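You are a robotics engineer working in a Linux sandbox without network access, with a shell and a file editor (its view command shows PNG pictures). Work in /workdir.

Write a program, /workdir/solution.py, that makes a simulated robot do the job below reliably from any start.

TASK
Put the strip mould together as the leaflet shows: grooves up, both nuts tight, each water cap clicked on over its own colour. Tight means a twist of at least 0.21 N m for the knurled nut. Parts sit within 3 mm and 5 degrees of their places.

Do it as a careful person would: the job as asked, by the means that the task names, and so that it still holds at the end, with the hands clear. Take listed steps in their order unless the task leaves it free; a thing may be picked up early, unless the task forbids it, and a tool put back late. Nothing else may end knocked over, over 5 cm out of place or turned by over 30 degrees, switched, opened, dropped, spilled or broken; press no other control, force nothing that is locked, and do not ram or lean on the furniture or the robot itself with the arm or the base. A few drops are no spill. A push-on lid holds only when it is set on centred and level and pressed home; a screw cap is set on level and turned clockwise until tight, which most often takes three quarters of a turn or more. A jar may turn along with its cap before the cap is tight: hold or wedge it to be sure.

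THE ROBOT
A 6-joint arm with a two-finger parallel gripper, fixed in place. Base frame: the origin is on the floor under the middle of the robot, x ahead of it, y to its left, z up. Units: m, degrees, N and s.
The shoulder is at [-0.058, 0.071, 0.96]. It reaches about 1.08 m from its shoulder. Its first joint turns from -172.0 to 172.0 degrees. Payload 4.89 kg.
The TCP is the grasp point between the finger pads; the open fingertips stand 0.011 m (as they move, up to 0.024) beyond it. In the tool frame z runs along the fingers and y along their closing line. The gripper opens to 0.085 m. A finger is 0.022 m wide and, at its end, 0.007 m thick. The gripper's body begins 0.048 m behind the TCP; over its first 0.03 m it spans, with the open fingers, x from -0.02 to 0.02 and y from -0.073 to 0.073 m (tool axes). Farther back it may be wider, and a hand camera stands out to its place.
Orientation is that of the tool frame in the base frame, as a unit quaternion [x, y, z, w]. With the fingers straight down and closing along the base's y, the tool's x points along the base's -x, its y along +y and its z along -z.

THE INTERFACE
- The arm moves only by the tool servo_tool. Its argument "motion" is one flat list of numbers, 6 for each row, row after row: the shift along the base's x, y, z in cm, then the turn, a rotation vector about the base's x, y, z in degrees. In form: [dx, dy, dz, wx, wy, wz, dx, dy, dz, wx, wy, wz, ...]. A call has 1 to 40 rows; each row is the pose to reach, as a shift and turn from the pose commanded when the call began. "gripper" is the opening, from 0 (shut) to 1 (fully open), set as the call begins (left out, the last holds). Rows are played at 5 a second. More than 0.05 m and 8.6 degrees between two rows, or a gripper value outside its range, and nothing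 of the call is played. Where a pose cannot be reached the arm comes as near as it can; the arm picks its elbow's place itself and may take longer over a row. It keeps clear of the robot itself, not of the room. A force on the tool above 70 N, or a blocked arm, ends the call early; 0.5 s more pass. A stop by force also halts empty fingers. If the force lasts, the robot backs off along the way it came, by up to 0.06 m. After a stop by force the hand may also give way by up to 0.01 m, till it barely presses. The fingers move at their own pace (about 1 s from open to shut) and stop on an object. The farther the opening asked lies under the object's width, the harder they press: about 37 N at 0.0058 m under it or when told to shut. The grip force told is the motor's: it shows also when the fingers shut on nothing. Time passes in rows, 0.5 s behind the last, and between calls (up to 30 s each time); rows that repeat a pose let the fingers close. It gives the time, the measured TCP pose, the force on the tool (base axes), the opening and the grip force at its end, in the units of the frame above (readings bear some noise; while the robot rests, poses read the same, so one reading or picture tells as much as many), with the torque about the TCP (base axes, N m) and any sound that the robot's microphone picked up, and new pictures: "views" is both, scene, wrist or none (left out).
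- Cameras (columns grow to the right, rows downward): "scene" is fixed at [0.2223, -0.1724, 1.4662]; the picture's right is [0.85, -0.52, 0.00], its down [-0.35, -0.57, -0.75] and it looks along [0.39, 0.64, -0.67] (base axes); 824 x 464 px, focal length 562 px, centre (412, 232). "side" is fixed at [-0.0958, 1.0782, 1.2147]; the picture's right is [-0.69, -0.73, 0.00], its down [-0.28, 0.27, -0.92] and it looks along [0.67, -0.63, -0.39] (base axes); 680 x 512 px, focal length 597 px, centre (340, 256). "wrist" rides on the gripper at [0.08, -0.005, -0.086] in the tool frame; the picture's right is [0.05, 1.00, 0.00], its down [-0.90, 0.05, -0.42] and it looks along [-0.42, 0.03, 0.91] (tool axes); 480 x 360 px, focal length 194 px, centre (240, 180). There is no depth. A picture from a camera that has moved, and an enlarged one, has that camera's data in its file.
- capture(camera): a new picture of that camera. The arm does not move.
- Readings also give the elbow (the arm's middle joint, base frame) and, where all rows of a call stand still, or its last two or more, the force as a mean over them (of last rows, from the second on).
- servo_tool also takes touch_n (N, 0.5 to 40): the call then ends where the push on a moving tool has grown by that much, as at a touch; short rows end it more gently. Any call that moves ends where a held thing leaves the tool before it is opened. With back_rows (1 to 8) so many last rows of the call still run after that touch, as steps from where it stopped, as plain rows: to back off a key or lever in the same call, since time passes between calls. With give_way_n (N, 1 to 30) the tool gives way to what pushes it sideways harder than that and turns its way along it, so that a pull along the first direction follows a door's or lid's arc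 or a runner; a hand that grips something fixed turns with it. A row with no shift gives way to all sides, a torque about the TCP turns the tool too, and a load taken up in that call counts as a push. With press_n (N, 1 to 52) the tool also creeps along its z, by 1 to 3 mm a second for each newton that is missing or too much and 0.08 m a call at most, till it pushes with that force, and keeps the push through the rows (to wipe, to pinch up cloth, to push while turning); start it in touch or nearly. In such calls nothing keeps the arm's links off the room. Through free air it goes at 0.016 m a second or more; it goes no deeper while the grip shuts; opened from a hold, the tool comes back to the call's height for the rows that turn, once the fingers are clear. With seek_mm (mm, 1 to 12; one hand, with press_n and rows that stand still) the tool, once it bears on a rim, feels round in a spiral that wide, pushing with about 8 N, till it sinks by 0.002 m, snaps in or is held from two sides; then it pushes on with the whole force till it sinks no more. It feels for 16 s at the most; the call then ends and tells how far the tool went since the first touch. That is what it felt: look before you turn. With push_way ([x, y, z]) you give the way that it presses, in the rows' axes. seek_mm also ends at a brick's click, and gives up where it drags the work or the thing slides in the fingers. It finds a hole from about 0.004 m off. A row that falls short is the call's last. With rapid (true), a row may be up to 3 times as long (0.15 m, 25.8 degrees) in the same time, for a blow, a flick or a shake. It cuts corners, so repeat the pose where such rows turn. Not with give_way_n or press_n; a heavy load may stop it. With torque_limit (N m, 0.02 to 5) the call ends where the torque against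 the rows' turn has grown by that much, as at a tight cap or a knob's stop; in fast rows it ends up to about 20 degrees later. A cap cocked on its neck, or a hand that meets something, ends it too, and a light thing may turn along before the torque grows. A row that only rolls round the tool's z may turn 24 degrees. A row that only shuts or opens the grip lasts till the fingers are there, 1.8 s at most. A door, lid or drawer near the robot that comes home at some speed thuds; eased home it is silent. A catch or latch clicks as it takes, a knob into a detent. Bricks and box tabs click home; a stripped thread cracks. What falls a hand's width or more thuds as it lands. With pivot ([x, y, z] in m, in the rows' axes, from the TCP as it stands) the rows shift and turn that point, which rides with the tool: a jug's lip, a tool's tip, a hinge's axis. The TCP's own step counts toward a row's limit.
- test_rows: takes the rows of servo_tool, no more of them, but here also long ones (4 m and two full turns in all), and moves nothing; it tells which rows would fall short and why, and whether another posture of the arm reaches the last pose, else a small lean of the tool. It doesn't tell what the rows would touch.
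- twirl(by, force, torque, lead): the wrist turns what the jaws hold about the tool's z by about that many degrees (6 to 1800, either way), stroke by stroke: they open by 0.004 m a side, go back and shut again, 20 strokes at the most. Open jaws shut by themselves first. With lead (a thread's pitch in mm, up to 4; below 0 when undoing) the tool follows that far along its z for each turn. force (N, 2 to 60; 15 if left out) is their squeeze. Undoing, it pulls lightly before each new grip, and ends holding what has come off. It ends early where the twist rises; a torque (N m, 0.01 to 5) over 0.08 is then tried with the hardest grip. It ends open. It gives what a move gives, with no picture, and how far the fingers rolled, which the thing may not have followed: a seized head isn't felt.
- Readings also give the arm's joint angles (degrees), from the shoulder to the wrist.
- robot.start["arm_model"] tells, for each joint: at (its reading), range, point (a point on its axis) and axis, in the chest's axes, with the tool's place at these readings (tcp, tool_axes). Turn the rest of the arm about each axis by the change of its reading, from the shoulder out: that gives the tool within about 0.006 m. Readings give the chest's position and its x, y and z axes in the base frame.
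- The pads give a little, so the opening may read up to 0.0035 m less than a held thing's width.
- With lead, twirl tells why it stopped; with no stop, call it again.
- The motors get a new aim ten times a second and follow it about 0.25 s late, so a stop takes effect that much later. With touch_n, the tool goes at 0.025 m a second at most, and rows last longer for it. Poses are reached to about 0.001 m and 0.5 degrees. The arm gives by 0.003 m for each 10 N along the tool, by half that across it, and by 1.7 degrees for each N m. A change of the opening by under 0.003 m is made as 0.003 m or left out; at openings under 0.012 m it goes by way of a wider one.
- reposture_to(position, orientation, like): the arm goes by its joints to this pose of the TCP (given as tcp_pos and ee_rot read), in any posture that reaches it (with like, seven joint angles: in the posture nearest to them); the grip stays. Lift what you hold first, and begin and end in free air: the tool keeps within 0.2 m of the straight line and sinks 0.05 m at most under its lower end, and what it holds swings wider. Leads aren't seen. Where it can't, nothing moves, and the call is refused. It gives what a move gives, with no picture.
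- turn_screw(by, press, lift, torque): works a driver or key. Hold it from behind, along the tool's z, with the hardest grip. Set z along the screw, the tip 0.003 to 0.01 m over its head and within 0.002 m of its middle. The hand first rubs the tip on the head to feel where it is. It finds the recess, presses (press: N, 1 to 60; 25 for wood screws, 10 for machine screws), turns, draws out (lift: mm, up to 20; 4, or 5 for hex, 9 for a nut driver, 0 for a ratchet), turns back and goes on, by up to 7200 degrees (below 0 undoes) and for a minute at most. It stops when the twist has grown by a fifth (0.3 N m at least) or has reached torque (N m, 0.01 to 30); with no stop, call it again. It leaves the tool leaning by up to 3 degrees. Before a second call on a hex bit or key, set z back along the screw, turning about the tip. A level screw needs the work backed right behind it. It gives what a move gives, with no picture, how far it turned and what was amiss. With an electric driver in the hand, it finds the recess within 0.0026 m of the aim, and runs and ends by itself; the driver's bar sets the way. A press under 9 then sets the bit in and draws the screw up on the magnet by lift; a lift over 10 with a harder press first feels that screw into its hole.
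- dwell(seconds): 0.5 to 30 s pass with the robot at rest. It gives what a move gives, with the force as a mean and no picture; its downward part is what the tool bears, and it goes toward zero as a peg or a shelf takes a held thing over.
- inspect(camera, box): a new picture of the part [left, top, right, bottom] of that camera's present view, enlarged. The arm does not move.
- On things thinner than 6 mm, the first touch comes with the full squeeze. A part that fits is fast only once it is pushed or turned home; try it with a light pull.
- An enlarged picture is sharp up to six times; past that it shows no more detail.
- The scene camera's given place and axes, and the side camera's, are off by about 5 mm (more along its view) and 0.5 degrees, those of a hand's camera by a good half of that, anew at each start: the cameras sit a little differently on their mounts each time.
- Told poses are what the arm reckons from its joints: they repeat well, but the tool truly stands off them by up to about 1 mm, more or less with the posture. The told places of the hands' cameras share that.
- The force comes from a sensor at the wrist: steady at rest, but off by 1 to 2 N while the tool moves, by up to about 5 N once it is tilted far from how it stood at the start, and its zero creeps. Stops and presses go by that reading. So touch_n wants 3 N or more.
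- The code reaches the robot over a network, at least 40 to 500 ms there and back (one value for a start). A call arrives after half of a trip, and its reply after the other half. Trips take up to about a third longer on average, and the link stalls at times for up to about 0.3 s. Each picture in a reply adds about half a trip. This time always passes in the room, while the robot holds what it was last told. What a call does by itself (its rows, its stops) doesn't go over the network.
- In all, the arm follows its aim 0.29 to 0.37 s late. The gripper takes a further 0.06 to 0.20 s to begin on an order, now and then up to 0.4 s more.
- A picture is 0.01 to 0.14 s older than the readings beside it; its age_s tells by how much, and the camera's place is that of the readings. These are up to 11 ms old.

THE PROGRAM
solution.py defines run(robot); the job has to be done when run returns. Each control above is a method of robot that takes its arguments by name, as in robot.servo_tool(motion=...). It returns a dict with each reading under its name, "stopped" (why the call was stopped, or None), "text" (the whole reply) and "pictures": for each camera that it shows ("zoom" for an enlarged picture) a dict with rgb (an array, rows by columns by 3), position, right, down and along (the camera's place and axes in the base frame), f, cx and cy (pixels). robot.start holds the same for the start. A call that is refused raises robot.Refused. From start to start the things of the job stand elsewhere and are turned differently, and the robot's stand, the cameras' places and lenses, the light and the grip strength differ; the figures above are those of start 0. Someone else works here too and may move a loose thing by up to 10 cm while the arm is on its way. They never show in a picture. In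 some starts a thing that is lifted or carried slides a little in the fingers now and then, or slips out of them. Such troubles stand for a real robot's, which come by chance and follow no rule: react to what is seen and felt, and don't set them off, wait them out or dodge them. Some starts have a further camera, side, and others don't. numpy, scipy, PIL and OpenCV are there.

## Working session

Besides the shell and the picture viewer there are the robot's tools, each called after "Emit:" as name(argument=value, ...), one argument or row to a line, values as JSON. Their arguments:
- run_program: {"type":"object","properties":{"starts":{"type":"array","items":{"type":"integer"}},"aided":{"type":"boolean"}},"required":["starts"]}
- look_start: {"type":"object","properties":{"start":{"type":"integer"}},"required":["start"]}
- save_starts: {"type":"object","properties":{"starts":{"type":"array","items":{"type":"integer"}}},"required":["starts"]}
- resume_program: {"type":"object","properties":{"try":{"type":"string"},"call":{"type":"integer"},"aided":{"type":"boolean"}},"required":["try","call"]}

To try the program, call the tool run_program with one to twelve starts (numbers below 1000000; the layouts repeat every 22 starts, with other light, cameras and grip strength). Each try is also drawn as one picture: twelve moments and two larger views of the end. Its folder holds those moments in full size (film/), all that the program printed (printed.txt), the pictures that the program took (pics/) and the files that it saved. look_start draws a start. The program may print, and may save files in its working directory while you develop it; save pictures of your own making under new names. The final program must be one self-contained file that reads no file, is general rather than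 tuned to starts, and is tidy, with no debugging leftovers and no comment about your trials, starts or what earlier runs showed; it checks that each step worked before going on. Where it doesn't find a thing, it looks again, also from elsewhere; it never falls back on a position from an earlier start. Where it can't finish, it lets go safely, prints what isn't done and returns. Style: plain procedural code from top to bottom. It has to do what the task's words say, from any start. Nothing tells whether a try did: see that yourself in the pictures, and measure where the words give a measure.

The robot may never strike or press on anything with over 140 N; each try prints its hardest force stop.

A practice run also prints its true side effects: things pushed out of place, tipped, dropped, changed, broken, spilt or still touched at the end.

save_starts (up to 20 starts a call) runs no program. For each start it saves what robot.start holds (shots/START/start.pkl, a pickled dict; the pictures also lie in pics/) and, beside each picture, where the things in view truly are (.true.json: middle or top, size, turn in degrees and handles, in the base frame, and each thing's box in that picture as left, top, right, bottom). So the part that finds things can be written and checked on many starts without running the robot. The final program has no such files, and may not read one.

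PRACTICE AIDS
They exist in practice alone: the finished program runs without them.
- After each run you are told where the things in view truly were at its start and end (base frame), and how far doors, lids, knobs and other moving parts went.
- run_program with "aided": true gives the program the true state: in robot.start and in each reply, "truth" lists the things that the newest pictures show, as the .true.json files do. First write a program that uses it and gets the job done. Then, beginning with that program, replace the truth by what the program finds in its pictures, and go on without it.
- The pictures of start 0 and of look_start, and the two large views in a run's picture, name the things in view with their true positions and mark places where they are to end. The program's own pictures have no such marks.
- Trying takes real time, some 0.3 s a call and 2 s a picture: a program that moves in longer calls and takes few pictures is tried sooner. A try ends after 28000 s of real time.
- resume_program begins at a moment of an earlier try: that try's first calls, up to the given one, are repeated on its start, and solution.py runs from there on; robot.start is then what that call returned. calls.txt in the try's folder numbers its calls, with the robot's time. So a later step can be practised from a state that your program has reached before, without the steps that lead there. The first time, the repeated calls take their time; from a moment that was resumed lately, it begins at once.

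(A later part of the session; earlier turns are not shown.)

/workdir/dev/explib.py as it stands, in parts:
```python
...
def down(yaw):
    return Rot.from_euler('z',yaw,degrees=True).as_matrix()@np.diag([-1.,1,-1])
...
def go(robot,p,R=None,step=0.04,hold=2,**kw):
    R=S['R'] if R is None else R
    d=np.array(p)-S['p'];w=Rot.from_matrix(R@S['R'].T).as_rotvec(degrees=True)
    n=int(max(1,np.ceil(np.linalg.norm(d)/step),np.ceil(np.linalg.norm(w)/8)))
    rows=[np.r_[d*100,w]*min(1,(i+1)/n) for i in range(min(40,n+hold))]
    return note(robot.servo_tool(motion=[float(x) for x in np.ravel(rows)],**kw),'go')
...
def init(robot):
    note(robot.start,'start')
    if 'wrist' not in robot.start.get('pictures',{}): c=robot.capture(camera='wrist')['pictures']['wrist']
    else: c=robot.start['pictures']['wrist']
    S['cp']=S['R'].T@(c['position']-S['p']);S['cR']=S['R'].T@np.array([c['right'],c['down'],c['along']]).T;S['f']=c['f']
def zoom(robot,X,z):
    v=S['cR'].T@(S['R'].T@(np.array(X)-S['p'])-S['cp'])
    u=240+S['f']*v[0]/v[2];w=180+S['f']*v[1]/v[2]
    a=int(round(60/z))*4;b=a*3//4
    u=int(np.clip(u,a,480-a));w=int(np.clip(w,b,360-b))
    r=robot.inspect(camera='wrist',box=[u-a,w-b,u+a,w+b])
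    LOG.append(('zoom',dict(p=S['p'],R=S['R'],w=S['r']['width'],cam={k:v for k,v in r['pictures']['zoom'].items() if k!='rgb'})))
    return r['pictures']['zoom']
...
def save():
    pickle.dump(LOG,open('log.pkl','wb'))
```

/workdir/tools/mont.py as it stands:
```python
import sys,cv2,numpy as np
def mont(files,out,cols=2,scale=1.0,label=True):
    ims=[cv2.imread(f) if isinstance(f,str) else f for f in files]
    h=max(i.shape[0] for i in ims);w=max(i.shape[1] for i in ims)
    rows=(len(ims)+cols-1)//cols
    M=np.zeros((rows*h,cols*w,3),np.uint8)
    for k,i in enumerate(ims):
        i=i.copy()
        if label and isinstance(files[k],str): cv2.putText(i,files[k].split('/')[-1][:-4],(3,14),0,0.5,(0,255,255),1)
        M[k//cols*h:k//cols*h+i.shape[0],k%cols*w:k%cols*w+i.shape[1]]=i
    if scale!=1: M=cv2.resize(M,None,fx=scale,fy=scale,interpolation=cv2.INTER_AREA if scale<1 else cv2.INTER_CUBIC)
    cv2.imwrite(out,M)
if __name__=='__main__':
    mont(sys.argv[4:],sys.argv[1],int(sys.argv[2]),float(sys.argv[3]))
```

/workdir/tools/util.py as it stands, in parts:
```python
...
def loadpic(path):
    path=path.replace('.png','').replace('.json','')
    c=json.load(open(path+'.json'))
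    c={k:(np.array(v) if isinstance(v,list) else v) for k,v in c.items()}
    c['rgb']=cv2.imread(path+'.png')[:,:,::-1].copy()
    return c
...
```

Emit:
run_program(
  starts=[0],
)

```text
start 0: the program ran to its end; ended at 143 s after 82 calls; force stops 0; side effects: none; picture: runs/005_start0/film.png
truly, at the start (base frame, m): mould base middle [0.678, 0.551, 0.764], turned -81.0 degrees; guide pillar middle [0.709, 0.32, 0.768], turned 48.0 degrees; cavity insert middle [0.514, 0.697, 0.747], turned 13.0 degrees; end stop middle [0.499, 0.816, 0.747], turned 135.0 degrees; guide bush middle [0.818, 0.283, 0.746], turned 88.0 degrees; guide pillar middle [0.754, 0.32, 0.768], turned -172.0 degrees; cavity insert middle [0.61, 0.792, 0.747], turned 1.0 degrees; end stop middle [0.636, 0.24, 0.747], turned -35.0 degrees; guide bush middle [0.5, 0.221, 0.746], turned 93.0 degrees; runner block middle [0.601, 0.153, 0.747], turned -165.0 degrees; top plate middle [0.557, 0.523, 0.742], turned -79.0 degrees; sprue bush middle [0.508, 0.152, 0.747], turned -14.0 degrees; locating ring middle [0.513, 0.325, 0.74], turned -64.0 degrees; knurled nut middle [0.509, 0.426, 0.743], turned 128.0 degrees; knurled nut middle [0.686, 0.839, 0.743], turned -16.0 degrees; blue water cap middle [0.457, 0.515, 0.745], turned -88.0 degrees
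truly, at the end (base frame, m): mould base middle [0.678, 0.551, 0.764], turned -81.0 degrees; guide pillar middle [0.709, 0.32, 0.768], turned 48.0 degrees; cavity insert middle [0.514, 0.697, 0.747], turned 13.0 degrees; end stop middle [0.499, 0.816, 0.747], turned 135.0 degrees; guide bush middle [0.818, 0.283, 0.746], turned 88.0 degrees; guide pillar middle [0.754, 0.32, 0.768], turned -172.0 degrees; cavity insert middle [0.61, 0.792, 0.747], turned 1.0 degrees; end stop middle [0.636, 0.24, 0.747], turned -35.0 degrees; guide bush middle [0.5, 0.221, 0.746], turned 93.0 degrees; runner block middle [0.601, 0.153, 0.747], turned -165.0 degrees; top plate middle [0.557, 0.523, 0.742], turned -79.0 degrees; sprue bush middle [0.508, 0.152, 0.747], turned -14.0 degrees; locating ring middle [0.513, 0.325, 0.74], turned -64.0 degrees; knurled nut middle [0.509, 0.426, 0.743], turned 128.0 degrees; knurled nut middle [0.686, 0.839, 0.743], turned -16.0 degrees; blue water cap middle [0.457, 0.515, 0.745], turned -88.0 degrees
1  0. ] [-0.23  0.    0.  ] 101.1 [0.1, 0.1, 0.1]  0.7634
up [-0.2  0.1  0. ] [-0.23  0.    0.  ] 102.6 [0.0, 0.4, 0.0]  0.7654
up [ 0.1 -0.1  0.2] [-0.23  0.    0.  ] 104.0 [0.1, 0.3, 0.5]  0.7676
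press [-0.6  0.5 -8.2] [-0.23  0.    0.  ] 106.8 [-0.8, -0.7, 5.8]  0.7592
clock: 106.8
tcp_pos: [0.5598, 0.3004, 0.7592]
ee_rot: [0.0, 1.0, -0.002, 0.0]
wrist_force: [-0.8, -0.7, 5.8]
mean force: [-0.07, -0.18, 2.19]
torque: [0.02, 0.1, -0.01]
width: 0.0
grip_force: 28.3
joint angles: [17.8, 33.3, 0.0, 109.9, 143.2, 90.2, 17.8]
elbow: [0.2799, 0.0779, 1.3149]
joints allow a turn about the tool's z of: [150.0, -190.0]
chest position: [-0.0002, -0.0003, 0.96]
chest axes: [[1.0, 0.0, 0.0001], [0.0, 1.0, 0.0001], [-0.0001, -0.0001, 1.0]]
zero [0. 0. 0.] [-0.23  0.    0.  ] 107.9 [-0.8, -0.7, 5.7]  0.7592
zero [0. 0. 0.] [-0.23  0.    0.  ] 108.9 [-0.8, -0.7, 5.8]  0.7592
up [ 0.1  0.  -1.9] [-0.23 -0.11  0.  ] 110.3 [0.3, 0.0, 0.6]  0.7603
up [-0.1  0.2 -1.8] [-0.23  0.    0.  ] 111.8 [0.2, -0.3, 0.0]  0.7634
up [ 0.   0.  -1.7] [-0.23  0.    0.  ] 113.2 [0.1, 0.2, 0.8]  0.7665
g [-0.1  0.  -1.7] [-0.23 -0.11  0.  ] 114.8 [0.1, 0.2, 0.6]  0.7745
press [ -0.2   0.2 -13.7] [-0.23 -0.11  0.  ] 118.7 [0.1, -0.5, 0.6]  0.7625
0.0148 [0.07, -0.02, 0.54]
g [ -0.2   0.1 -13.8] [-0.23 -0.11  0.  ] 120.3 [0.0, -0.4, 0.5]  0.7704
press [ -0.2  -0.4 -25.3] [-0.11  0.    0.  ] 124.1 [-0.3, -0.4, 3.0]  0.7589
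0.03 [0.23, -0.25, 0.97]
g [ -0.5  -0.4 -26.1] [-0.11  0.    0.  ] 125.7 [0.0, 0.2, 0.6]  0.7661
press [ -0.1  -0.4 -34.1] [-0.11  0.    0.  ] 129.6 [-0.1, 0.1, 0.9]  0.7581
0.0468 [0.02, 0.02, 0.84]
g [  0.   -0.4 -35. ] [-0.11  0.    0.  ] 131.2 [0.0, 0.5, 0.4]  0.7652
press [  0.   -0.3 -45.3] [-0.11  0.    0.  ] 135.0 [-0.1, 0.0, 0.5]  0.7549
0.0641 [-0.07, 0.01, 0.66]
g [  0.1  -0.3 -45.4] [-0.11  0.    0.  ] 136.7 [0.2, 0.5, -0.1]  0.7628
press [  0.3  -0.4 -52.3] [-0.11  0.    0.  ] 140.5 [0.1, 0.3, 1.1]  0.7559
0.0848 [0.26, 0.14, 0.96]
up [ -0.2  -0.6 -52. ] [-0.11  0.    0.  ] 142.3 [-0.3, 0.0, -0.1]  0.8562
{'stopped': None, 'text': 'would fall short: row 2 (row 2: joint 3 at its end (1 is at the shoulder); short by 0.135 m and 0.0 degrees; no clear posture reaches the last pose from here)', 'would fall short': 'row 2 (row 2: joint 3 at its end (1 is at the shoulder); short by 0.135 m and 0.0 degrees; no clear posture reaches the last pose from here)', 'pictures': {}}
{'stopped': None, 'text': 'every row is in reach', 'every row is in reach': '', 'pictures': {}}
```

```bash
cd /workdir && cat $(ls -d runs/* | tail -1)/printed.txt | cut -c1-700
```

```text
go [ 0.2 -0.1 -0.1] [-0.23  0.    0.  ] 3.6 [-0.3, 0.0, -0.3]  0.8499
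z5 [-0.1 -0.1  0.2] [-0.23  0.    0.  ] 4.6 [0.3, -0.5, 0.5]  0.8452
z5 [ 0.  -0.1 -0.3] [-0.23  0.    0.  ] 5.6 [-0.2, -0.3, 0.6]  0.8397
z5 [-0.3 -0.1  0. ] [-0.23  0.    0.  ] 6.7 [0.0, -0.5, 0.3]  0.835
z5 [ 0.1 -0.2  0.1] [-0.23 -0.11  0.  ] 7.7 [0.1, 0.1, 0.7]  0.8301
z5 [ 0.2 -0.1  0.1] [-0.23  0.    0.  ] 8.7 [-0.2, -0.2, 0.7]  0.8251
z5 [ 0.  -0.4  0.1] [-0.23  0.    0.  ] 9.7 [0.0, 0.0, 0.6]  0.8201
z1 [-0.1 -0.1 -0.1] [-0.23  0.    0.  ] 10.8 [0.3, 0.5, 0.9]  0.8189
z1 [ 0.  -0.3 -0.1] [-0.23 -0.11  0.  ] 11.8 [-0.1, 0.1, 0.8]  0.8179
z1 [ 0.1  0.  -0.1] [-0.23 -0.11  0.  ] 12.8 [-0.4, 0.3, 0.7]  0.8169
z1 [ 0.  -0.1  0. ] [-0.23 -0.11  0.  ] 13.9 [-0.1, 0.0, 0.5]  0.816
z1 [ 0.  -0.2 -0.2] [-0.23 -0.11  0.  ] 14.9 [-0.2, -0.1, 0.3]  0.8148
z1 [-0.1 -0.2 -0.1] [-0.23 -0.11  0.  ] 15.9 [-0.1, 0.0, 0.5]  0.8139
z1 [ 0.2  0.  -0.2] [-0.23 -0.11  0.  ] 16.9 [-0.1, -0.3, 0.4]  0.8128
z1 [-0.2 -0.1 -0.2] [-0.23  0.    0.  ] 18.0 [-0.2, -0.4, 0.4]  0.8118
z.3 [-0.2 -0.1  0.5] [-0.23 -0.11  0.  ] 19.0 [-0.3, -0.4, 0.3]  0.8122
z.3 [ 0.  -0.1 -0.4] [-0.23  0.    0.  ] 20.0 [-0.2, -0.1, 0.6]  0.811
z.3 [ 0.  -0.1 -0.1] [-0.23  0.    0.  ] 21.0 [0.1, -0.1, 0.6]  0.811
z.3 [ 0.  -0.1  0.2] [-0.23 -0.11  0.  ] 22.1 [-0.1, -0.1, 0.4]  0.811
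z.3 [ 0.  -0.1  0.4] [-0.23  0.    0.  ] 23.1 [0.1, -0.2, 0.4]  0.8109
z.3 [ 0.1 -0.2  0.2] [-0.23  0.    0.  ] 24.1 [0.1, -0.2, 0.8]  0.8104
z.3 [ 0.1 -0.2  0.5] [-0.23  0.    0.  ] 25.1 [0.2, -0.2, 0.7]  0.8104
z.3 [ 0.1 -0.3  0.8] [-0.23  0.    0.  ] 26.1 [0.1, -0.3, 0.7]  0.8104
updown [ 0.1 -0.1  0.2] [-0.23 -0.11  0.  ] 27.2 [0.0, 0.0, 0.2]  0.8148
updown [0.  0.  0.2] [-0.23  0.    0.  ] 28.2 [-0.1, -0.4, 0.3]  0.8098
updown [ 0.2  0.  -0. ] [-0.23 -0.11  0.  ] 29.2 [0.2, 0.3, 0.3]  0.8146
updown [0.1 0.  0.2] [-0.23  0.    0.  ] 30.3 [0.4, -0.5, 0.7]  0.8098
updown [0.1 0.1 0.1] [-0.23 -0.11  0.  ] 31.3 [0.7, 0.1, 0.3]  0.8147
updown [ 0.2 -0.1 -0. ] [-0.23  0.    0.  ] 32.3 [0.3, -0.3, 0.6]  0.8096
updown slow [ 0.4 -0.1  0.4] [-0.23 -0.11  0.  ] 37.1 [0.4, -0.1, 0.4]  0.815
updown slow [ 0.2 -0.1  0.4] [-0.23  0.    0.  ] 42.0 [0.2, -0.4, 0.8]  0.81
updown slow [0.3 0.  0.2] [-0.23  0.    0.  ] 46.8 [0.2, 0.1, 0.4]  0.8148
updown slow [0.3 0.  0.2] [-0.23  0.    0.  ] 51.6 [0.4, 0.2, 0.4]  0.8098
updown slow [ 0.4 -0.3  0.3] [-0.23  0.    0.  ] 56.4 [0.3, -0.5, 0.2]  0.8149
updown slow [ 0.2 -0.1  0.4] [-0.23  0.    0.  ] 61.3 [0.7, -0.1, 0.3]  0.81
updown touch [0.4 0.  0.5] [-0.23 -0.11  0.  ] 62.7 [0.3, 0.0, 0.5]  0.8151
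updown touch [-0.4  0.3  0.1] [-0.23  0.    0.  ] 64.1 [0.6, 0.1, 1.3]  0.8097
updown touch [ 0.5 -0.1  0.2] [-0.23 -0.11  0.  ] 65.5 [0.2, 0.1, 0.4]  0.8148
updown touch [0.  0.4 0.2] [-0.23  0.    0.  ] 67.0 [0.5, -0.2, 0.7]  0.8098
updown touch [0.2 0.1 0.1] [-0.23 -0.11  0.  ] 68.4 [0.2, -0.2, 0.3]  0.8147
updown touch [0.2 0.4 0.3] [-0.23  0.    0.  ] 69.8 [0.2, 0.0, 0.5]  0.8099
updown give [0.2 0.4 0.2] [-0.23 -0.11  0.  ] 71.2 [-0.1, 0.0, 0.2]  0.8148
updown give [0.2 0.2 0.3] [-0.23  0.    0.  ] 72.6 [-0.3, 0.0, 0.1]  0.8099
updown give [ 0.4  0.2 -0.2] [-0.23 -0.11  0.  ] 74.1 [0.1, 0.4, 0.4]  0.8144
updown give [0.3 0.1 0.3] [-0.23  0.    0.  ] 75.5 [0.2, -0.3, 0.4]  0.8099
updown give [0.3 0.3 0.1] [-0.23 -0.11  0.  ] 76.9 [0.5, -0.4, 0.4]  0.8147
updown give [-0.2 -0.3  0.2] [-0.23  0.    0.  ] 78.4 [0.1, -0.2, 0.4]  0.8098
zero [-0.1 -0.3  0.2] [-0.23  0.    0.  ] 79.4 [0.3, -0.3, 0.4]  0.8098
zero [-0.1 -0.3  0.2] [-0.23  0.    0.  ] 80.4 [0.1, -0.4, 0.4]  0.8098
zero [-0.1 -0.4  0.2] [-0.23  0.    0.  ] 81.5 [0.1, -0.1, 0.5]  0.8098
touch [ 0.4 -0.1 19.8] [-0.23  0.    0.  ] 87.6 [0.8, -0.2, 0.8] stopped in row 28: the force on the tool changed by as much as was asked; the commanded pose now lies on the row's line, as far along as the tool got 0.7594
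clock: 87.6
tcp_pos: [0.5604, 0.2999, 0.7594]
ee_rot: [0.0, 1.0, -0.002, 0.0]
wrist_force: [0.8, -0.2, 0.8]
torque: [0.04, 0.12, 0.01]
width: 0.0
grip_force: 28.1
joint angles: [17.7, 33.3, 0.0, 109.9, 143.2, 90.2, 17.8]
elbow: [0.2801, 0.0781, 1.3151]
joints allow a turn about the tool's z of: [150.0, -190.0]
chest position: [-0.0001, -0.0002, 0.96]
chest axes: [[1.0, 0.0, 0.0], [0.0, 1.0, 0.0], [0.0, 0.0, 1.0]]
stopped in row 28: the force on the tool changed by as much as was asked; the commanded pose now lies on the row's line, as far along as the tool got
zero [0. 0. 0.] [-0.23 -0.11  0.  ] 88.7 [0.9, -0.3, 0.4]  0.7594
zero [0. 0. 0.] [-0.23 -0.11  0.  ] 89.7 [0.9, -0.3, 0.6]  0.7594
dn [0.  0.  0.9] [-0.23  0.    0.  ] 91.1 [0.4, -0.5, 3.0]  0.7593
dn [0.  0.  1.9] [-0.11  0.    0.  ] 92.5 [-0.3, -0.8, 5.5]  0.7593
dn [0.  0.  2.9] [-0.11  0.    0.  ] 94.0 [-0.8, -0.9, 7.9]  0.7593
dn [0.  0.  3.9] [-0.11  0.    0.  ] 95.4 [-1.5, -1.2, 10.5]  0.7593
up [0.  0.  1.9] [-0.11  0.    0.  ] 96.8 [-0.5, -0.8, 5.6]  0.7593
up [0.  0.1 0. ] [-0.23  0.    0.  ] 98.3 [0.8, -0.2, 0.5]  0.7594
up [-0.1  0.1  0.1] [-0.23 -0.11  0.  ] 99.7 [0.1, -0.2, 0.2]  0.7615
up [ 0.  -0.1  0. ] [-0.23  0.    0.  ] 101.1 [0.1, 0.1, 0.1]  0.7634
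up [-0.2  0.1  0. ] [-0.23  0.    0.  ] 102.6 [0.0, 0.4, 0.0]  0.7654
up [ 0.1 -0.1  0.2] [-0.23  0.    0.  ] 104.0 [0.1, 0.3, 0.5]  0.7676
press [-0.6  0.5 -8.2] [-0.23  0.    0.  ] 106.8 [-0.8, -0.7, 5.8]  0.7592
clock: 106.8
tcp_pos: [0.5598, 0.3004, 0.7592]
ee_rot: [0.0, 1.0, -0.002, 0.0]
wrist_force: [-0.8, -0.7, 5.8]
mean force: [-0.07, -0.18, 2.19]
torque: [0.02, 0.1, -0.01]
width: 0.0
grip_force: 28.3
joint angles: [17.8, 33.3, 0.0, 109.9, 143.2, 90.2, 17.8]
elbow: [0.2799, 0.0779, 1.3149]
joints allow a turn about the tool's z of: [150.0, -190.0]
chest position: [-0.0002, -0.0003, 0.96]
chest axes: [[1.0, 0.0, 0.0001], [0.0, 1.0, 0.0001], [-0.0001, -0.0001, 1.0]]
zero [0. 0. 0.] [-0.23  0.    0.  ] 107.9 [-0.8, -0.7, 5.7]  0.7592
zero [0. 0. 0.] [-0.23  0.    0.  ] 108.9 [-0.8, -0.7, 5.8]  0.7592
up [ 0.1  0.  -1.9] [-0.23 -0.11  0.  ] 110.3 [0.3, 0.0, 0.6]  0.7603
up [-0.1  0.2 -1.8] [-0.23  0.    0.  ] 111.8 [0.2, -0.3, 0.0]  0.7634
up [ 0.   0.  -1.7] [-0.23  0.    0.  ] 113.2 [0.1, 0.2, 0.8]  0.7665
g [-0.1  0.  -1.7] [-0.23 -0.11  0.  ] 114.8 [0.1, 0.2, 0.6]  0.7745
press [ -0.2   0.2 -13.7] [-0.23 -0.11  0.  ] 118.7 [0.1, -0.5, 0.6]  0.7625
0.0148 [0.07, -0.02, 0.54]
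g [ -0.2   0.1 -13.8] [-0.23 -0.11  0.  ] 120.3 [0.0, -0.4, 0.5]  0.7704
press [ -0.2  -0.4 -25.3] [-0.11  0.    0.  ] 124.1 [-0.3, -0.4, 3.0]  0.7589
0.03 [0.23, -0.25, 0.97]
g [ -0.5  -0.4 -26.1] [-0.11  0.    0.  ] 125.7 [0.0, 0.2, 0.6]  0.7661
press [ -0.1  -0.4 -34.1] [-0.11  0.    0.  ] 129.6 [-0.1, 0.1, 0.9]  0.7581
0.0468 [0.02, 0.02, 0.84]
g [  0.   -0.4 -35. ] [-0.11  0.    0.  ] 131.2 [0.0, 0.5, 0.4]  0.7652
press [  0.   -0.3 -45.3] [-0.11  0.    0.  ] 135.0 [-0.1, 0.0, 0.5]  0.7549
0.0641 [-0.07, 0.01, 0.66]
g [  0.1  -0.3 -45.4] [-0.11  0.    0.  ] 136.7 [0.2, 0.5, -0.1]  0.7628
press [  0.3  -0.4 -52.3] [-0.11  0.    0.  ] 140.5 [0.1, 0.3, 1.1]  0.7559
0.0848 [0.26, 0.14, 0.96]
up [ -0.2  -0.6 -52. ] [-0.11  0.    0.  ] 142.3 [-0.3, 0.0, -0.1]  0.8562
{'stopped': None, 'text': 'would fall short: row 2 (row 2: joint 3 at its end (1 is at the shoulder); short by 0.135 m and 0.0 degrees; no clear posture reaches the last pose from here)', 'would fall short': 'row 2 (row 2: joint 3 at its end (1 is at the shoulder); short by 0.135 m and 0.0 degrees; no clear posture reaches the last pose from here)', 'pictures': {}}
{'stopped': None, 'text': 'every row is in reach', 'every row is in reach': '', 'pictures': {}}
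```

```bash
cd /workdir && cat > dev/e3.py <<'E'
def run(robot):
    init(robot)
    B=np.array([0.678,0.551,0.756])
    ex=np.array([np.cos(np.radians(-81)),np.sin(np.radians(-81)),0]);ey=np.array([-ex[1],ex[0],0])
    B=B+0.015*ey
    def at(X,yaw,tilt=0):
        R=down(yaw)@Rot.from_euler('y',-tilt,degrees=True).as_matrix()
        r=go(robot,X,R)
        if r['stopped']: print(r['stopped'])
    for yaw,h,y in ((9,0.2,-0.03),(9,0.08,-0.03),(-71,0.1,-0.04),(9,0.1,-0.1),(89,0.1,-0.04)):
        at(B+y*ey+[0,0,h],yaw);zoom(robot,B,1.5 if h>0.15 else 1.2)
        for x in (-0.11,-0.04,0.04,0.11): zoom(robot,B+x*ex-0.01*ey,3)
    at(B+0.11*ex+[0,0,0.07],9);zoom(robot,B+0.12*ex,6);zoom(robot,B+0.11*ex-0.056*ey,6);zoom(robot,B+0.062*ex+[0,0,0.02],5)
    at(B+0.11*ex-0.13*ey+[0,0,0.05],9);zoom(robot,B+0.12*ex,6);zoom(robot,B+0.11*ex-0.056*ey,6);zoom(robot,B+0.062*ex+[0,0,0.02],6)
    for X in [(0.5,0.221,0.746),(0.508,0.152,0.747),(0.509,0.426,0.743),(0.457,0.515,0.745),(0.601,0.153,0.747),(0.513,0.325,0.74),(0.636,0.24,0.747),(0.557,0.523,0.748),(0.582,0.395,0.748),(0.514,0.697,0.75),(0.43,0.678,0.75),(0.709,0.32,0.775)]:
        at(np.array(X)+[-0.09,0,0.09],0)
        for dx,h in ((-0.09,0.06),(0,0.06),(0.08,0.07)):
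            at(np.array(X)+[dx,0,h],0);zoom(robot,X,6 if X[2]<0.77 else 3)
    at([0.55,0.5,1.0],0,20);zoom(robot,B,1)
    at([0.55,0.2,1.0],30,20);zoom(robot,B,1)
    save()
E
cat dev/explib.py dev/e3.py > solution.py
```

```text
(no output)
```

Emit:
run_program(
  starts=[0],
  aided=true,
)

```text
start 0: the program ran to its end; ended at 134 s after 126 calls; force stops 0; side effects: none; picture: runs/006_start0/film.png
truly, at the start (base frame, m): mould base middle [0.678, 0.551, 0.764], turned -81.0 degrees; guide pillar middle [0.709, 0.32, 0.768], turned 48.0 degrees; cavity insert middle [0.514, 0.697, 0.747], turned 13.0 degrees; end stop middle [0.499, 0.816, 0.747], turned 135.0 degrees; guide bush middle [0.818, 0.283, 0.746], turned 88.0 degrees; guide pillar middle [0.754, 0.32, 0.768], turned -172.0 degrees; cavity insert middle [0.61, 0.792, 0.747], turned 1.0 degrees; end stop middle [0.636, 0.24, 0.747], turned -35.0 degrees; guide bush middle [0.5, 0.221, 0.746], turned 93.0 degrees; runner block middle [0.601, 0.153, 0.747], turned -165.0 degrees; top plate middle [0.557, 0.523, 0.742], turned -79.0 degrees; sprue bush middle [0.508, 0.152, 0.747], turned -14.0 degrees; locating ring middle [0.513, 0.325, 0.74], turned -64.0 degrees; knurled nut middle [0.509, 0.426, 0.743], turned 128.0 degrees; knurled nut middle [0.686, 0.839, 0.743], turned -16.0 degrees; blue water cap middle [0.457, 0.515, 0.745], turned -88.0 degrees
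truly, at the end (base frame, m): mould base middle [0.678, 0.551, 0.764], turned -81.0 degrees; guide pillar middle [0.709, 0.32, 0.768], turned 48.0 degrees; cavity insert middle [0.514, 0.697, 0.747], turned 13.0 degrees; end stop middle [0.499, 0.816, 0.747], turned 135.0 degrees; guide bush middle [0.818, 0.283, 0.746], turned 88.0 degrees; guide pillar middle [0.754, 0.32, 0.768], turned -172.0 degrees; cavity insert middle [0.61, 0.792, 0.747], turned 1.0 degrees; end stop middle [0.636, 0.24, 0.747], turned -35.0 degrees; guide bush middle [0.5, 0.221, 0.746], turned 93.0 degrees; runner block middle [0.601, 0.153, 0.747], turned -165.0 degrees; top plate middle [0.557, 0.523, 0.742], turned -79.0 degrees; sprue bush middle [0.508, 0.152, 0.747], turned -14.0 degrees; locating ring middle [0.513, 0.325, 0.74], turned -64.0 degrees; knurled nut middle [0.509, 0.426, 0.743], turned 128.0 degrees; knurled nut middle [0.686, 0.839, 0.743], turned -16.0 degrees; blue water cap middle [0.457, 0.515, 0.745], turned -88.0 degrees
```

```bash
cd /workdir && mkdir -p src && cat > dev/geo.py <<'E'
import sys;sys.path.insert(0,'/workdir/tools')
import numpy as np, cv2, glob, pickle
from scipy.spatial.transform import Rotation as Rot
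from util import loadpic
from numpy.linalg import inv,norm
def pose(xyz=(0,0,0),yaw=0,pitch=0,roll=0):
    T=np.eye(4);T[:3,:3]=Rot.from_euler('ZYX',[yaw,pitch,roll],degrees=True).as_matrix();T[:3,3]=xyz;return T
def apply(T,P): return np.asarray(P)@T[:3,:3].T+T[:3,3]
def solid(x,y,*lv): return (np.array([x,y],float),np.array(lv,float),1)
def hollow(x,y,*lv): return (np.array([x,y],float),np.array(lv,float),-1)
def distance(shape,P):
    d=np.full(P.shape[:-1],1e4)
    for c,lv,sg in shape:
        x,y,z=P[...,0]-c[0],P[...,1]-c[1],P[...,2]
        a=np.interp(z,lv[:,0],lv[:,1])
        e=np.hypot(x,y)-a if lv.shape[1]==2 else np.maximum(abs(x)-a,abs(y)-np.interp(z,lv[:,0],lv[:,2]))
        e=np.maximum(e,np.maximum(lv[0,0]-z,z-lv[-1,0]))
        d=np.minimum(d,e) if sg>0 else np.maximum(d,-e)
    return d
def edges(shape,eye,step=1.0,ref=None):
    P,D=[],[]
    for (c,lv,sg),(_,l0,_) in zip(shape,ref or shape):
        segs=[]
        if lv.shape[1]==2:
            for (z,r),(_,r0) in zip(lv,l0):
                a=np.linspace(0,2*np.pi,int(6.3*r0/step),endpoint=False)
                P.append(np.c_[c[0]+r*np.cos(a),c[1]+r*np.sin(a),a*0+z]);D.append(np.c_[-np.sin(a),np.cos(a),a*0])
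            v=eye[:2]-c
            if sg>0:
              for side in(-1,1):
                a=np.arctan2(v[1],v[0])+side*np.arccos(np.minimum(1,lv[:,1]/norm(v)))
                q=np.c_[c[0]+lv[:,1]*np.cos(a),c[1]+lv[:,1]*np.sin(a),lv[:,0]]
                segs+=[(q[i],q[i+1],l0[i+1,0]-l0[i,0]) for i in range(len(q)-1)]
        else:
            q=np.array([[[c[0]+i*a,c[1]+j*b,z] for i,j in((1,1),(-1,1),(-1,-1),(1,-1))] for z,a,b in lv])
            segs+=[(q[i,k],q[i,k-1],2*l0[i,1 if k%2 else 2]) for i in range(len(q)) for k in range(4)]
            segs+=[(q[i,k],q[i+1,k],l0[i+1,0]-l0[i,0]) for i in range(len(q)-1) for k in range(4)]
        for a,b,L in segs:
            n=int(L/step)
            if L>2.5:
                P.append(a+(b-a)*((np.arange(n)+.5)/n)[:,None]);D.append(np.tile((b-a)/norm(b-a),(n,1)))
    return np.vstack(P),np.vstack(D)
STEPS=np.geomspace(0.4,90,36)
def visible(shape,P,eye):
    d=eye-P;d/=norm(d,axis=1)[:,None]
    return (distance(shape,P[:,None]+d[:,None]*STEPS[:,None]).min(1)>-0.08)&(distance(shape,P)<0.1)
def view(c):
    T=np.eye(4);T[:3,:3]=Rot.from_matrix(np.array([c['right'],c['down'],c['along']]).T).as_matrix();T[:3,3]=c['position']*1000
    return dict(T=T,f=c['f'],c=np.array([c['cx'],c['cy']])-.5,rgb=c['rgb'],im=cv2.GaussianBlur(c['rgb'].astype(np.float32),(0,0),0.6))
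def project(v,C,X):
    q=apply(inv(C),X);return v['c']+v['f']*q[...,:2]/q[...,2:]
def measure(v,C,X,D,rad):
    u=project(v,C,X);t=project(v,C,X+D*0.1)-u;t/=norm(t,axis=1)[:,None]+1e-12;n=t[:,::-1]*[1,-1]
    k=np.arange(-rad-2,rad+3)
    prof=0
    for j in(-2,-1,0,1,2):
        m=(u[:,None]+n[:,None]*k[:,None]+j*t[:,None]).astype(np.float32)
        prof=prof+cv2.remap(v['im'],m[...,0],m[...,1],cv2.INTER_LINEAR,borderMode=cv2.BORDER_REPLICATE)/5
    g=norm(prof[:,2:]-prof[:,:-2],axis=2)
    a,b,c=g[:,:-2],g[:,1:-1],g[:,2:]
    peak=(b>a)&(b>=c)
    off=k[2:-2]+np.where(peak,0.5*(a-c)/np.minimum(a-2*b+c,-1e-6),0)
    w=peak*b**2/(b**2+8**2)
    return u,n,off,w
def overlay(v,C,X,sc=2,crop=None):
    im=cv2.resize(v['rgb'][:,:,::-1],None,fx=sc,fy=sc,interpolation=cv2.INTER_CUBIC)
    im=(255*(im/255.)**0.7).astype(np.uint8)
    U=(project(v,C,X)+.5)*sc-.5
    for u in U:
        if 0<=u[0]<im.shape[1]-1 and 0<=u[1]<im.shape[0]-1: im[int(round(u[1])),int(round(u[0]))]=(0,255,0)
    if crop:
        m=np.clip(U.mean(0).astype(int),crop//2,np.array(im.shape[1::-1])-crop//2)
        im=im[m[1]-crop//2:m[1]+crop//2,m[0]-crop//2:m[0]+crop//2]
    return im
def tw(x):
    T=np.eye(4);T[:3,:3]=Rot.from_rotvec(x[3:6],degrees=True).as_matrix();T[:3,3]=x[:3];return T
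def bundle(make,par,T0,views,fix,sig_pose,sig_cam,sig_par,sched,sig_view=0.0):
    names=list(par);p0=np.array([par[k] for k in names],float);ref=make(**par)
    nv=len(views)
    x=np.r_[np.zeros(6),fix,p0,np.zeros(3*nv)];x0=x.copy()
    sig=np.r_[sig_pose,sig_cam,np.ones(len(p0))*sig_par,np.ones(3*nv)*sig_view]
    def geom(x,i):
        T=T0@tw(x[:6]);C=views[i]['T']@tw(x[6:12]);C[:3,3]+=x[12+len(p0)+3*i:][:3]
        sh=make(**dict(zip(names,x[12:12+len(p0)])))
        eye=apply(inv(T),C[:3,3]);P,D=edges(sh,eye,ref=ref)
        return T,C,sh,eye,P,D
    free=np.nonzero(sig)[0]
    for s_mm in sched:
        data=[]
        for i,v in enumerate(views):
            T,C,sh,eye,P,D=geom(x,i)
            u=project(v,C,apply(T,P));H,W=v['im'].shape[:2]
            ok=(u>5).all(1)&(u<[W-5,H-5]).all(1)
            if ok.sum()<5: continue
            ok[ok]=visible(sh,P[ok],eye)
            if ok.sum()<5: continue
            X=apply(T,P[ok]);ppm=v['f']/np.median(apply(inv(C),X)[:,2]);s=max(0.7,s_mm*ppm)
            u,n,off,w=measure(v,C,X,D[ok]@T[:3,:3].T,int(3*s)+2)
            J=np.zeros((len(u),len(free)))
            for a,j in enumerate(free):
                if j>=12+len(p0) and (j-12-len(p0))//3!=i: continue
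                y=x.copy();y[j]+=0.01;T2,C2,_,_,P2,_=geom(y,i)
                J[:,a]=((project(v,C2,apply(T2,P2[ok]))-u)*n).sum(1)/0.01
            data.append((off,w,J,s))
        dx=np.zeros(len(free))
        for it in range(10):
            A=np.diag(1/sig[free]**2);b=-A@((x-x0)[free]+dx);sc=[]
            for off,w,J,s in data:
                r=off-(J@dx)[:,None];k=w*np.exp(-r**2/(2*s*s));ks=k.sum(1)
                e=(k*r).sum(1)/(ks+1e-9);ww=ks/(ks+0.3)/s**2
                A=A+J.T@(J*ww[:,None]);b=b+J.T@(ww*e);sc.append((k.max(1).mean(),np.sqrt((ww*e*e).sum()/ww.sum())))
            dx+=np.linalg.solve(A,b)
        x[free]+=dx
    ims=[]
    for i,v in enumerate(views):
        T,C,sh,eye,P,D=geom(x,i);ims.append((v,C,apply(T,P[visible(sh,P,eye)])))
    return dict(T=T0@tw(x[:6]),fix=x[6:12],par={k:round(float(a),2) for k,a in zip(names,x[12:])},score=np.round(sc,2),ims=ims,dv=x[12+len(p0):].reshape(-1,3))
E
cat > dev/m1.py <<'E'
from geo import *
from mont import mont
np.set_printoptions(suppress=True,precision=2,linewidth=200)
F=sorted(glob.glob('/workdir/runs/006_start0/pics/*zoom.png'));V=[view(loadpic(f)) for f in F]
def base(by=-15,bx=152,bw=55,z1=8,sw=36,sc=0.7,pc=0.8,ra=18.5,rb=7.5,iy=18.5,ia=97.5,ib=8.5,ex=109,ea=7.5,eb=22.5,px=130,pr=6.4,tx=62,tr=4,tz=57,tc=1,n1=55,n2=110,ny=-56,cr=10,cz=18,nr=4.5,nz=30,nc=1.5,ncz=2,sa=146):
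    z2=20
    def pocket(x,y,*h): return hollow(x,y,(z1,*h),(z2-pc,*h),(z2,*(np.array(h)+pc)))
    S=[solid(0,by,(0,bx,bw),(z1,bx,bw)),solid(0,0,(z1,sa,sw),(z2-sc,sa,sw),(z2,sa-sc,sw-sc)),pocket(0,0,ra,rb)]
    for s in(-1,1): S+=[pocket(0,s*iy,ia,ib),pocket(s*ex,0,ea,eb),pocket(s*px,0,pr),solid(s*tx,0,(z2,tr),(tz-tc,tr),(tz,tr-tc))]
    for x in(-n2,-n1,n1,n2): S+=[solid(x,ny,(z1,cr),(cz,cr),(cz,nr),(nz-ncz,nr),(nz,nr-nc))]
    return S
import inspect
def defs(f): return {k:v.default for k,v in inspect.signature(f).parameters.items()}
if __name__=='__main__':
    T0=pose((678,551,736),-81)@pose((0,15,0))
    r=bundle(base,defs(base),T0,V[0:25:5],np.zeros(6),[9,9,9,0,0,3],[3,3,3,.5,.5,.5],0,[3,2,1,.5,.3])
    print(r['T'],r['fix'],r['score'].T)
    r=bundle(base,defs(base),r['T'],V[:31],r['fix'],[9,9,9,.2,.2,3],[3,3,3,.5,.5,.5],2,[1,.6,.4,.3,.2,.1],0.1)
    print(r['T'],r['fix'],r['par'],r['score'].T,r['dv'].T,sep='\n')
    pickle.dump((r['T'],r['fix']),open('cal0.pkl','wb'))
    mont([overlay(*r['ims'][i],sc=1.7) for i in range(25,31)],'/workdir/pics/a.png',2)
E
cd dev && time python3 m1.py
```

```text
[[  0.15   0.99   0.   692.19]
 [ -0.99   0.15   0.   553.63]
 [  0.     0.     1.   736.95]
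 [  0.     0.     0.     1.  ]] [ 0.14 -1.82 -1.52  0.19  0.05 -0.31] [[0.71 0.59 0.61 0.52 0.59]
 [0.49 0.56 0.59 0.58 0.62]]
[[  0.15   0.99   0.   691.96]
 [ -0.99   0.15   0.   553.63]
 [  0.    -0.     1.   738.14]
 [  0.     0.     0.     1.  ]]
[-0.   -0.65 -3.28  0.28  0.09 -0.34]
{'by': -14.15, 'bx': 151.67, 'bw': 55.43, 'z1': 8.89, 'sw': 35.83, 'sc': -0.01, 'pc': -0.01, 'ra': 19.33, 'rb': 7.48, 'iy': 19.04, 'ia': 97.25, 'ib': 8.51, 'ex': 108.92, 'ea': 7.31, 'eb': 22.55, 'px': 129.94, 'pr': 6.27, 'tx': 61.99, 'tr': 3.73, 'tz': 58.2, 'tc': 0.79, 'n1': 55.06, 'n2': 110.04, 'ny': -55.77, 'cr': 9.39, 'cz': 18.92, 'nr': 4.39, 'nz': 30.98, 'nc': 1.39, 'ncz': 2.38, 'sa': 145.92}
[[0.82 0.86 0.85 0.84 0.82 0.78 0.73 0.74 0.74 0.72 0.72 0.76 0.81 0.8  0.77 0.62 0.55 0.59 0.58 0.52 0.66 0.7  0.73 0.73 0.74 0.76 0.66 0.74 0.62 0.57 0.44]
 [0.35 0.29 0.29 0.3  0.31 0.33 0.33 0.34 0.36 0.36 0.42 0.37 0.37 0.32 0.33 0.42 0.5  0.51 0.52 0.51 0.51 0.41 0.39 0.42 0.42 0.41 0.48 0.36 0.36 0.42 0.32]]
[[ 0.02  0.15  0.15  0.11  0.13 -0.07 -0.01 -0.03  0.05  0.05 -0.27  0.07  0.1  -0.    0.01 -0.26 -0.11 -0.07 -0.07 -0.08 -0.29  0.12  0.11  0.09  0.    0.11  0.14  0.08 -0.04 -0.09 -0.09]
 [-0.09  0.01  0.02 -0.03 -0.05  0.11  0.23  0.19  0.05  0.03  0.1  -0.19 -0.08  0.09  0.05 -0.03 -0.06 -0.05 -0.07 -0.1  -0.25 -0.04 -0.13  0.08  0.23 -0.05 -0.08 -0.07  0.08  0.04  0.04]
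 [ 0.02  0.26  0.24  0.21  0.18 -0.04 -0.09 -0.02 -0.13 -0.14  0.08 -0.2  -0.3   0.01 -0.02  0.02 -0.04 -0.16 -0.2  -0.17  0.32  0.05  0.15 -0.04  0.09 -0.19 -0.4  -0.1   0.18  0.11  0.3 ]]
real	0m49.449s
user	0m53.051s
sys	0m0.973s
```

View /workdir/pics/a.png

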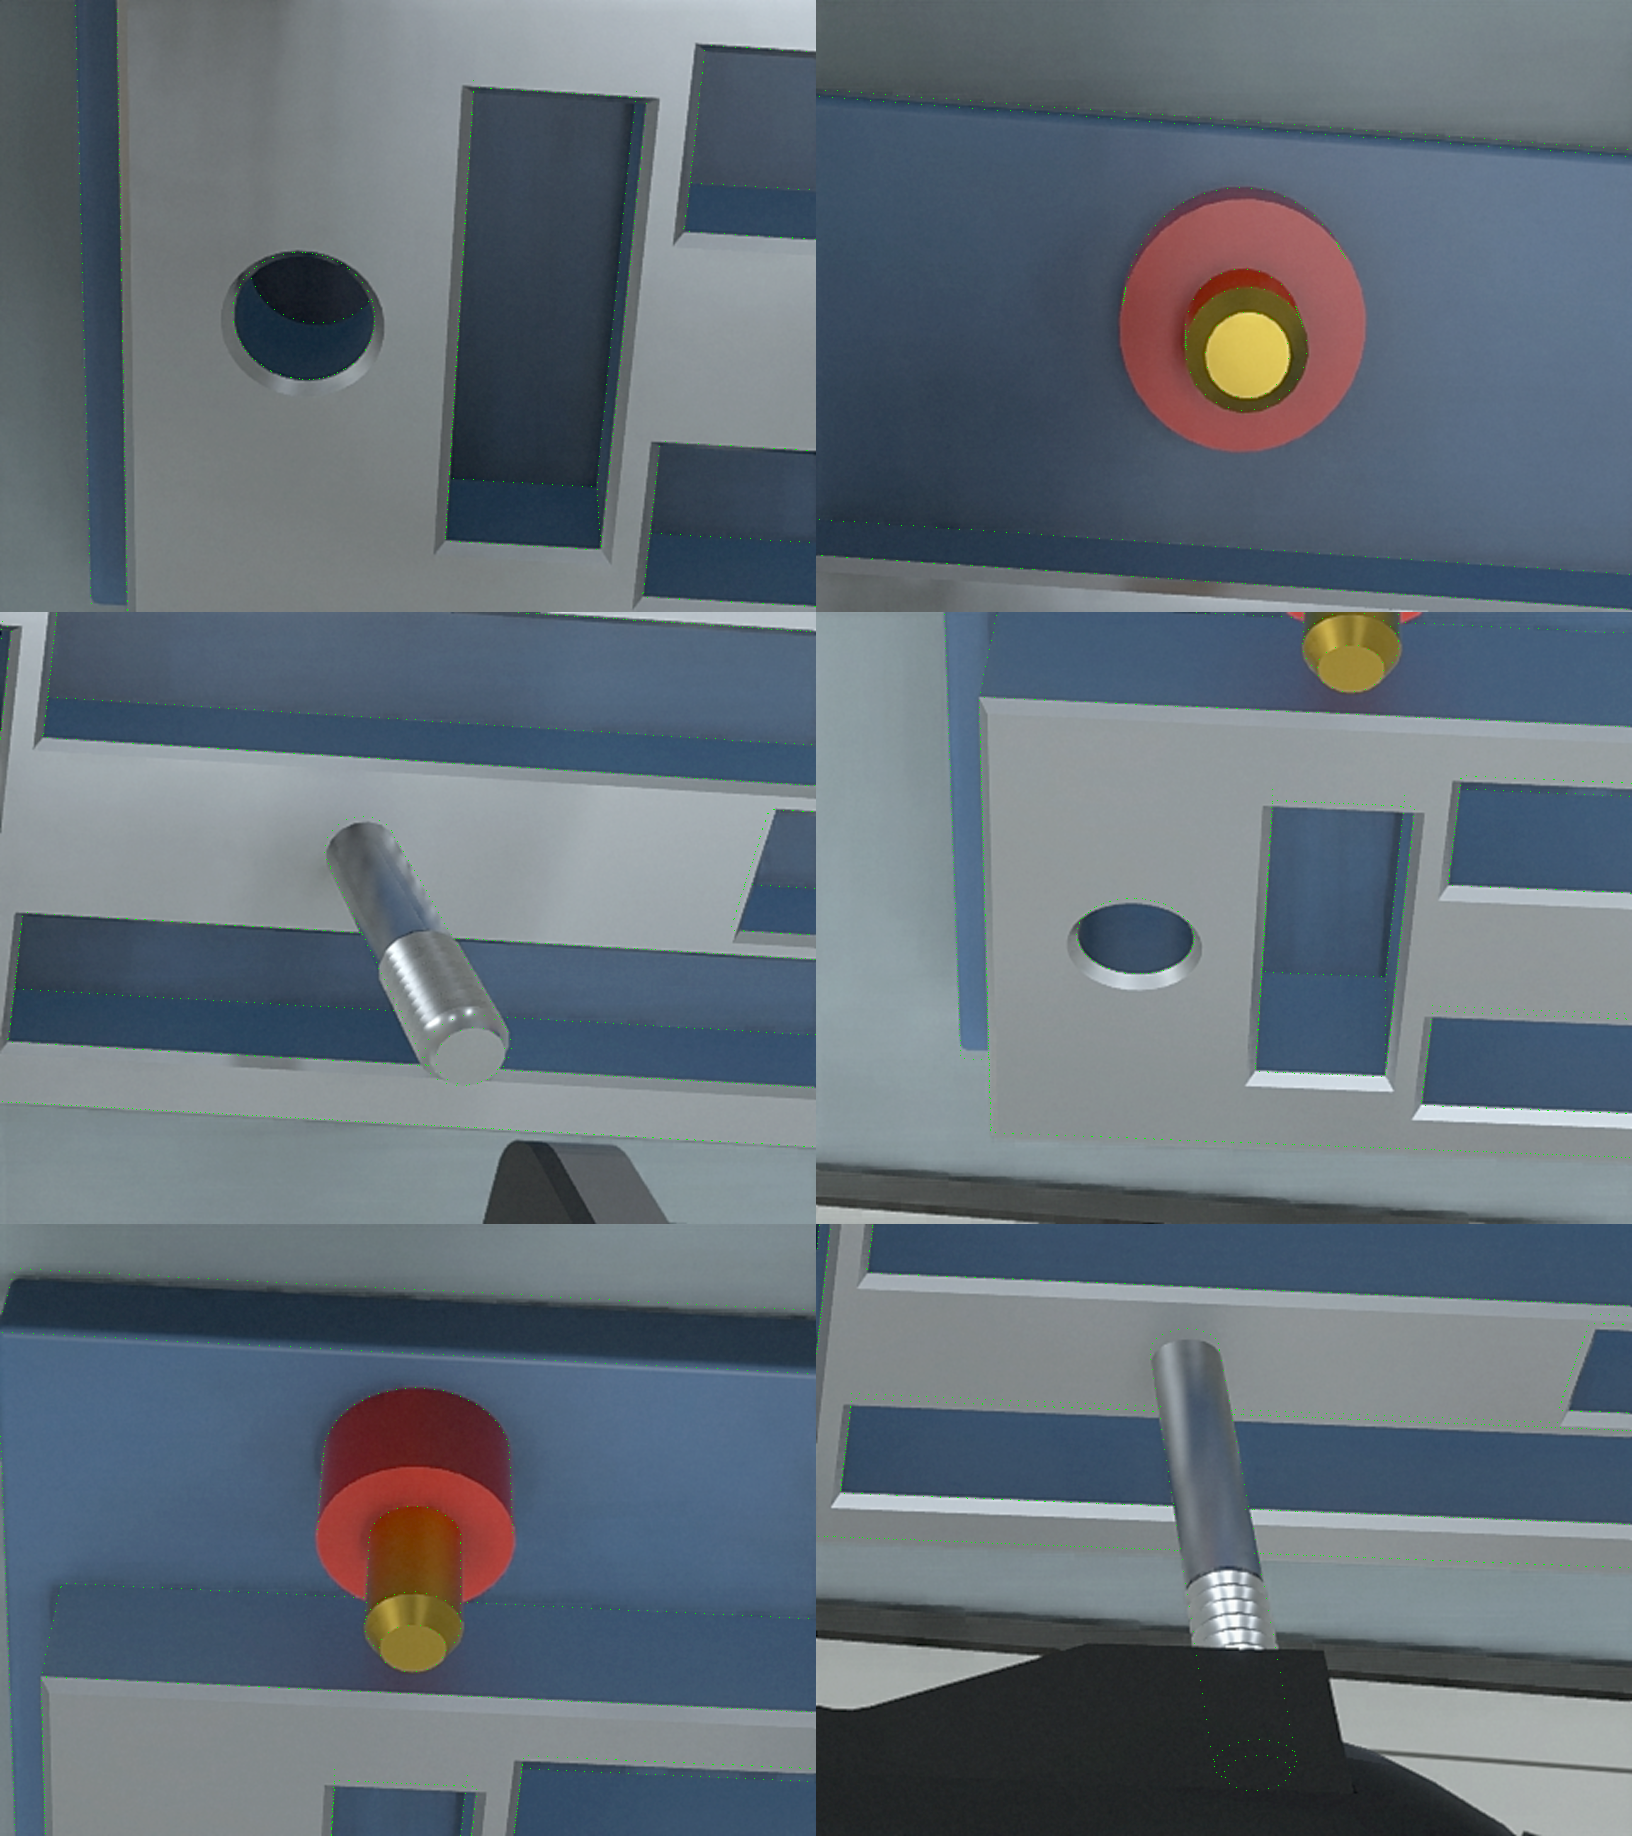

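```bash
cd /workdir/dev && cat > m2.py <<'E'
from m1 import *
T,fix=pickle.load(open('cal0.pkl','rb'))
Z=T[2,3]+1
def bush(r1=9,z1=11,r2=12,z2=19.2,r3=11.2,h=20,ri=6.3,z0=1): return [solid(0,0,(z0,r1),(z1,r1),(z1,r2),(z2,r2),(h,r3)),hollow(0,0,(0,ri),(h,ri))]
def sprue(r1=6,z1=10,r2=11,z2=20.5,r3=9.5,h=22,ri=4,z0=1): return [solid(0,0,(z0,r1),(z1,r1),(z1,r2),(z2,r2),(h,r3)),hollow(0,0,(10,.1),(h,ri))]
def nut(z1=4,r2=14.7,h=15,ri=4.2): return [solid(0,0,(z1,r2),(h,r2)),hollow(0,0,(0,ri),(h,ri))]
def cap(r2=8,z2=16.5,r3=6.5,h=18): return [solid(0,0,(0,r2),(z2,r2),(h,r3))]
def runner(a=18,b=7,h=21.5,z0=.5): return [solid(0,0,(z0,a,b),(h,a,b))]
def stop(a=7,b=22,h=21.5,z0=.5): return [solid(0,0,(z0,a,b),(h,a,b))]
def ring(r=20,h=8.5,ri=11.4,hi=9): return [solid(0,0,(0,r),(h,r)),hollow(0,0,(0,ri),(h,ri))]
def plate(a=146,b=28,h=12,r1=9.4,r2=4.6,r3=6.4,c=1,x1=130,x2=62):
    return [solid(0,0,(0,a,b),(h,a,b))]+[hollow(x,0,(0,r),(h-c,r),(h,r+c)) for x,r in((-x1,r1),(x1,r1),(-x2,r2),(x2,r2),(0,r3))]
def insert(a=97,b=8,h=21.7,ga=91,gb=4,gz=19,z0=.5): return [solid(0,0,(z0,a,b),(h,a,b)),hollow(0,0,(gz,ga,gb),(h,ga,gb))]
def pillar(r=6,z2=56,r3=5,h=57): return [solid(0,0,(14,r),(z2,r),(h,r3))]
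jobs=[(bush,(500,221),0,[0]),(sprue,(508,152),0,[1]),(nut,(509,426),0,[2]),(cap,(457,515),0,[3]),(runner,(601,153),-165,[4]),(ring,(513,325),0,[5]),(stop,(636,240),-35,[6]),(plate,(557,523),-79,[7,8]),(insert,(514,697),13,[9,10]),(pillar,(709,320),0,[11])]
ims=[]
for f,xy,yaw,idx in jobs:
    vs=[V[31+3*i+k] for i in idx for k in range(3)]
    r=bundle(f,defs(f),pose((*xy,Z+(4 if f is pillar else 0)),yaw),vs,fix,[3,3,.01,0,0,2*(yaw!=0)],np.zeros(6),0,[1.5,1,.5,.3])
    r=bundle(f,defs(f),r['T'],vs,fix,[3,3,.01,0,0,2*(yaw!=0)],np.zeros(6),1,[.3,.2,.1,.1],0.03)
    print(f.__name__,r['T'][:3,3],r['par'],r['score'].T)
    ims+=[overlay(*r['ims'][k],sc=1.6,crop=400) for k in (-3,-2)]
mont(ims,'/workdir/pics/a.png',4)
E
time python3 m2.py
```

```text
bush [499.07 221.   739.15] {'r1': 8.88, 'z1': 11.34, 'r2': 11.99, 'z2': 19.69, 'r3': 11.63, 'h': 20.16, 'ri': 6.21, 'z0': 1.04} [[0.78 0.76 0.93]
 [0.34 0.35 0.15]]
sprue [507.63 152.78 739.15] {'r1': 6.01, 'z1': 11.27, 'r2': 11.0, 'z2': 20.82, 'r3': 9.5, 'h': 22.35, 'ri': 4.22, 'z0': 1.46} [[0.76 0.78 0.84]
 [0.28 0.22 0.23]]
nut [508.83 425.8  739.13] {'z1': 5.41, 'r2': 14.72, 'h': 14.66, 'ri': 4.36} [[0.48 0.38 0.64]
 [0.69 0.79 0.64]]
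cap [456.62 514.83 739.15] {'r2': 7.99, 'z2': 16.83, 'r3': 6.51, 'h': 18.39} [[0.82 0.65 0.74]
 [0.35 0.34 0.31]]
runner [600.69 152.8  739.14] {'a': 18.09, 'b': 7.04, 'h': 21.24, 'z0': 0.55} [[0.77 0.74 0.88]
 [0.29 0.28 0.33]]
ring [512.83 325.3  739.16] {'r': 20.01, 'h': 8.4, 'ri': 11.32, 'hi': 9.0} [[0.57 0.61 0.78]
 [0.59 0.44 0.25]]
stop [635.26 240.14 739.13] {'a': 7.01, 'b': 22.01, 'h': 21.15, 'z0': 0.44} [[0.74 0.63 0.92]
 [0.36 0.48 0.31]]
plate [556.81 523.49 739.13] {'a': 145.98, 'b': 28.14, 'h': 11.08, 'r1': 9.49, 'r2': 4.6, 'r3': 6.35, 'c': 0.97, 'x1': 129.89, 'x2': 62.0} [[0.64 0.38 0.89 0.56 0.45 0.86]
 [0.44 0.71 0.36 0.43 0.61 0.29]]
insert [513.51 697.41 739.14] {'a': 97.25, 'b': 8.01, 'h': 21.41, 'ga': 90.73, 'gb': 3.77, 'gz': 19.18, 'z0': 0.75} [[0.79 0.75 0.79 0.8  0.76 0.71]
 [0.23 0.22 0.27 0.25 0.19 0.33]]
pillar [708.26 320.2  743.14] {'r': 6.0, 'z2': 55.65, 'r3': 4.83, 'h': 57.24} [[0.73 0.67 0.94]
 [0.34 0.38 0.19]]
real	0m3.395s
user	0m3.164s
sys	0m0.207s
```

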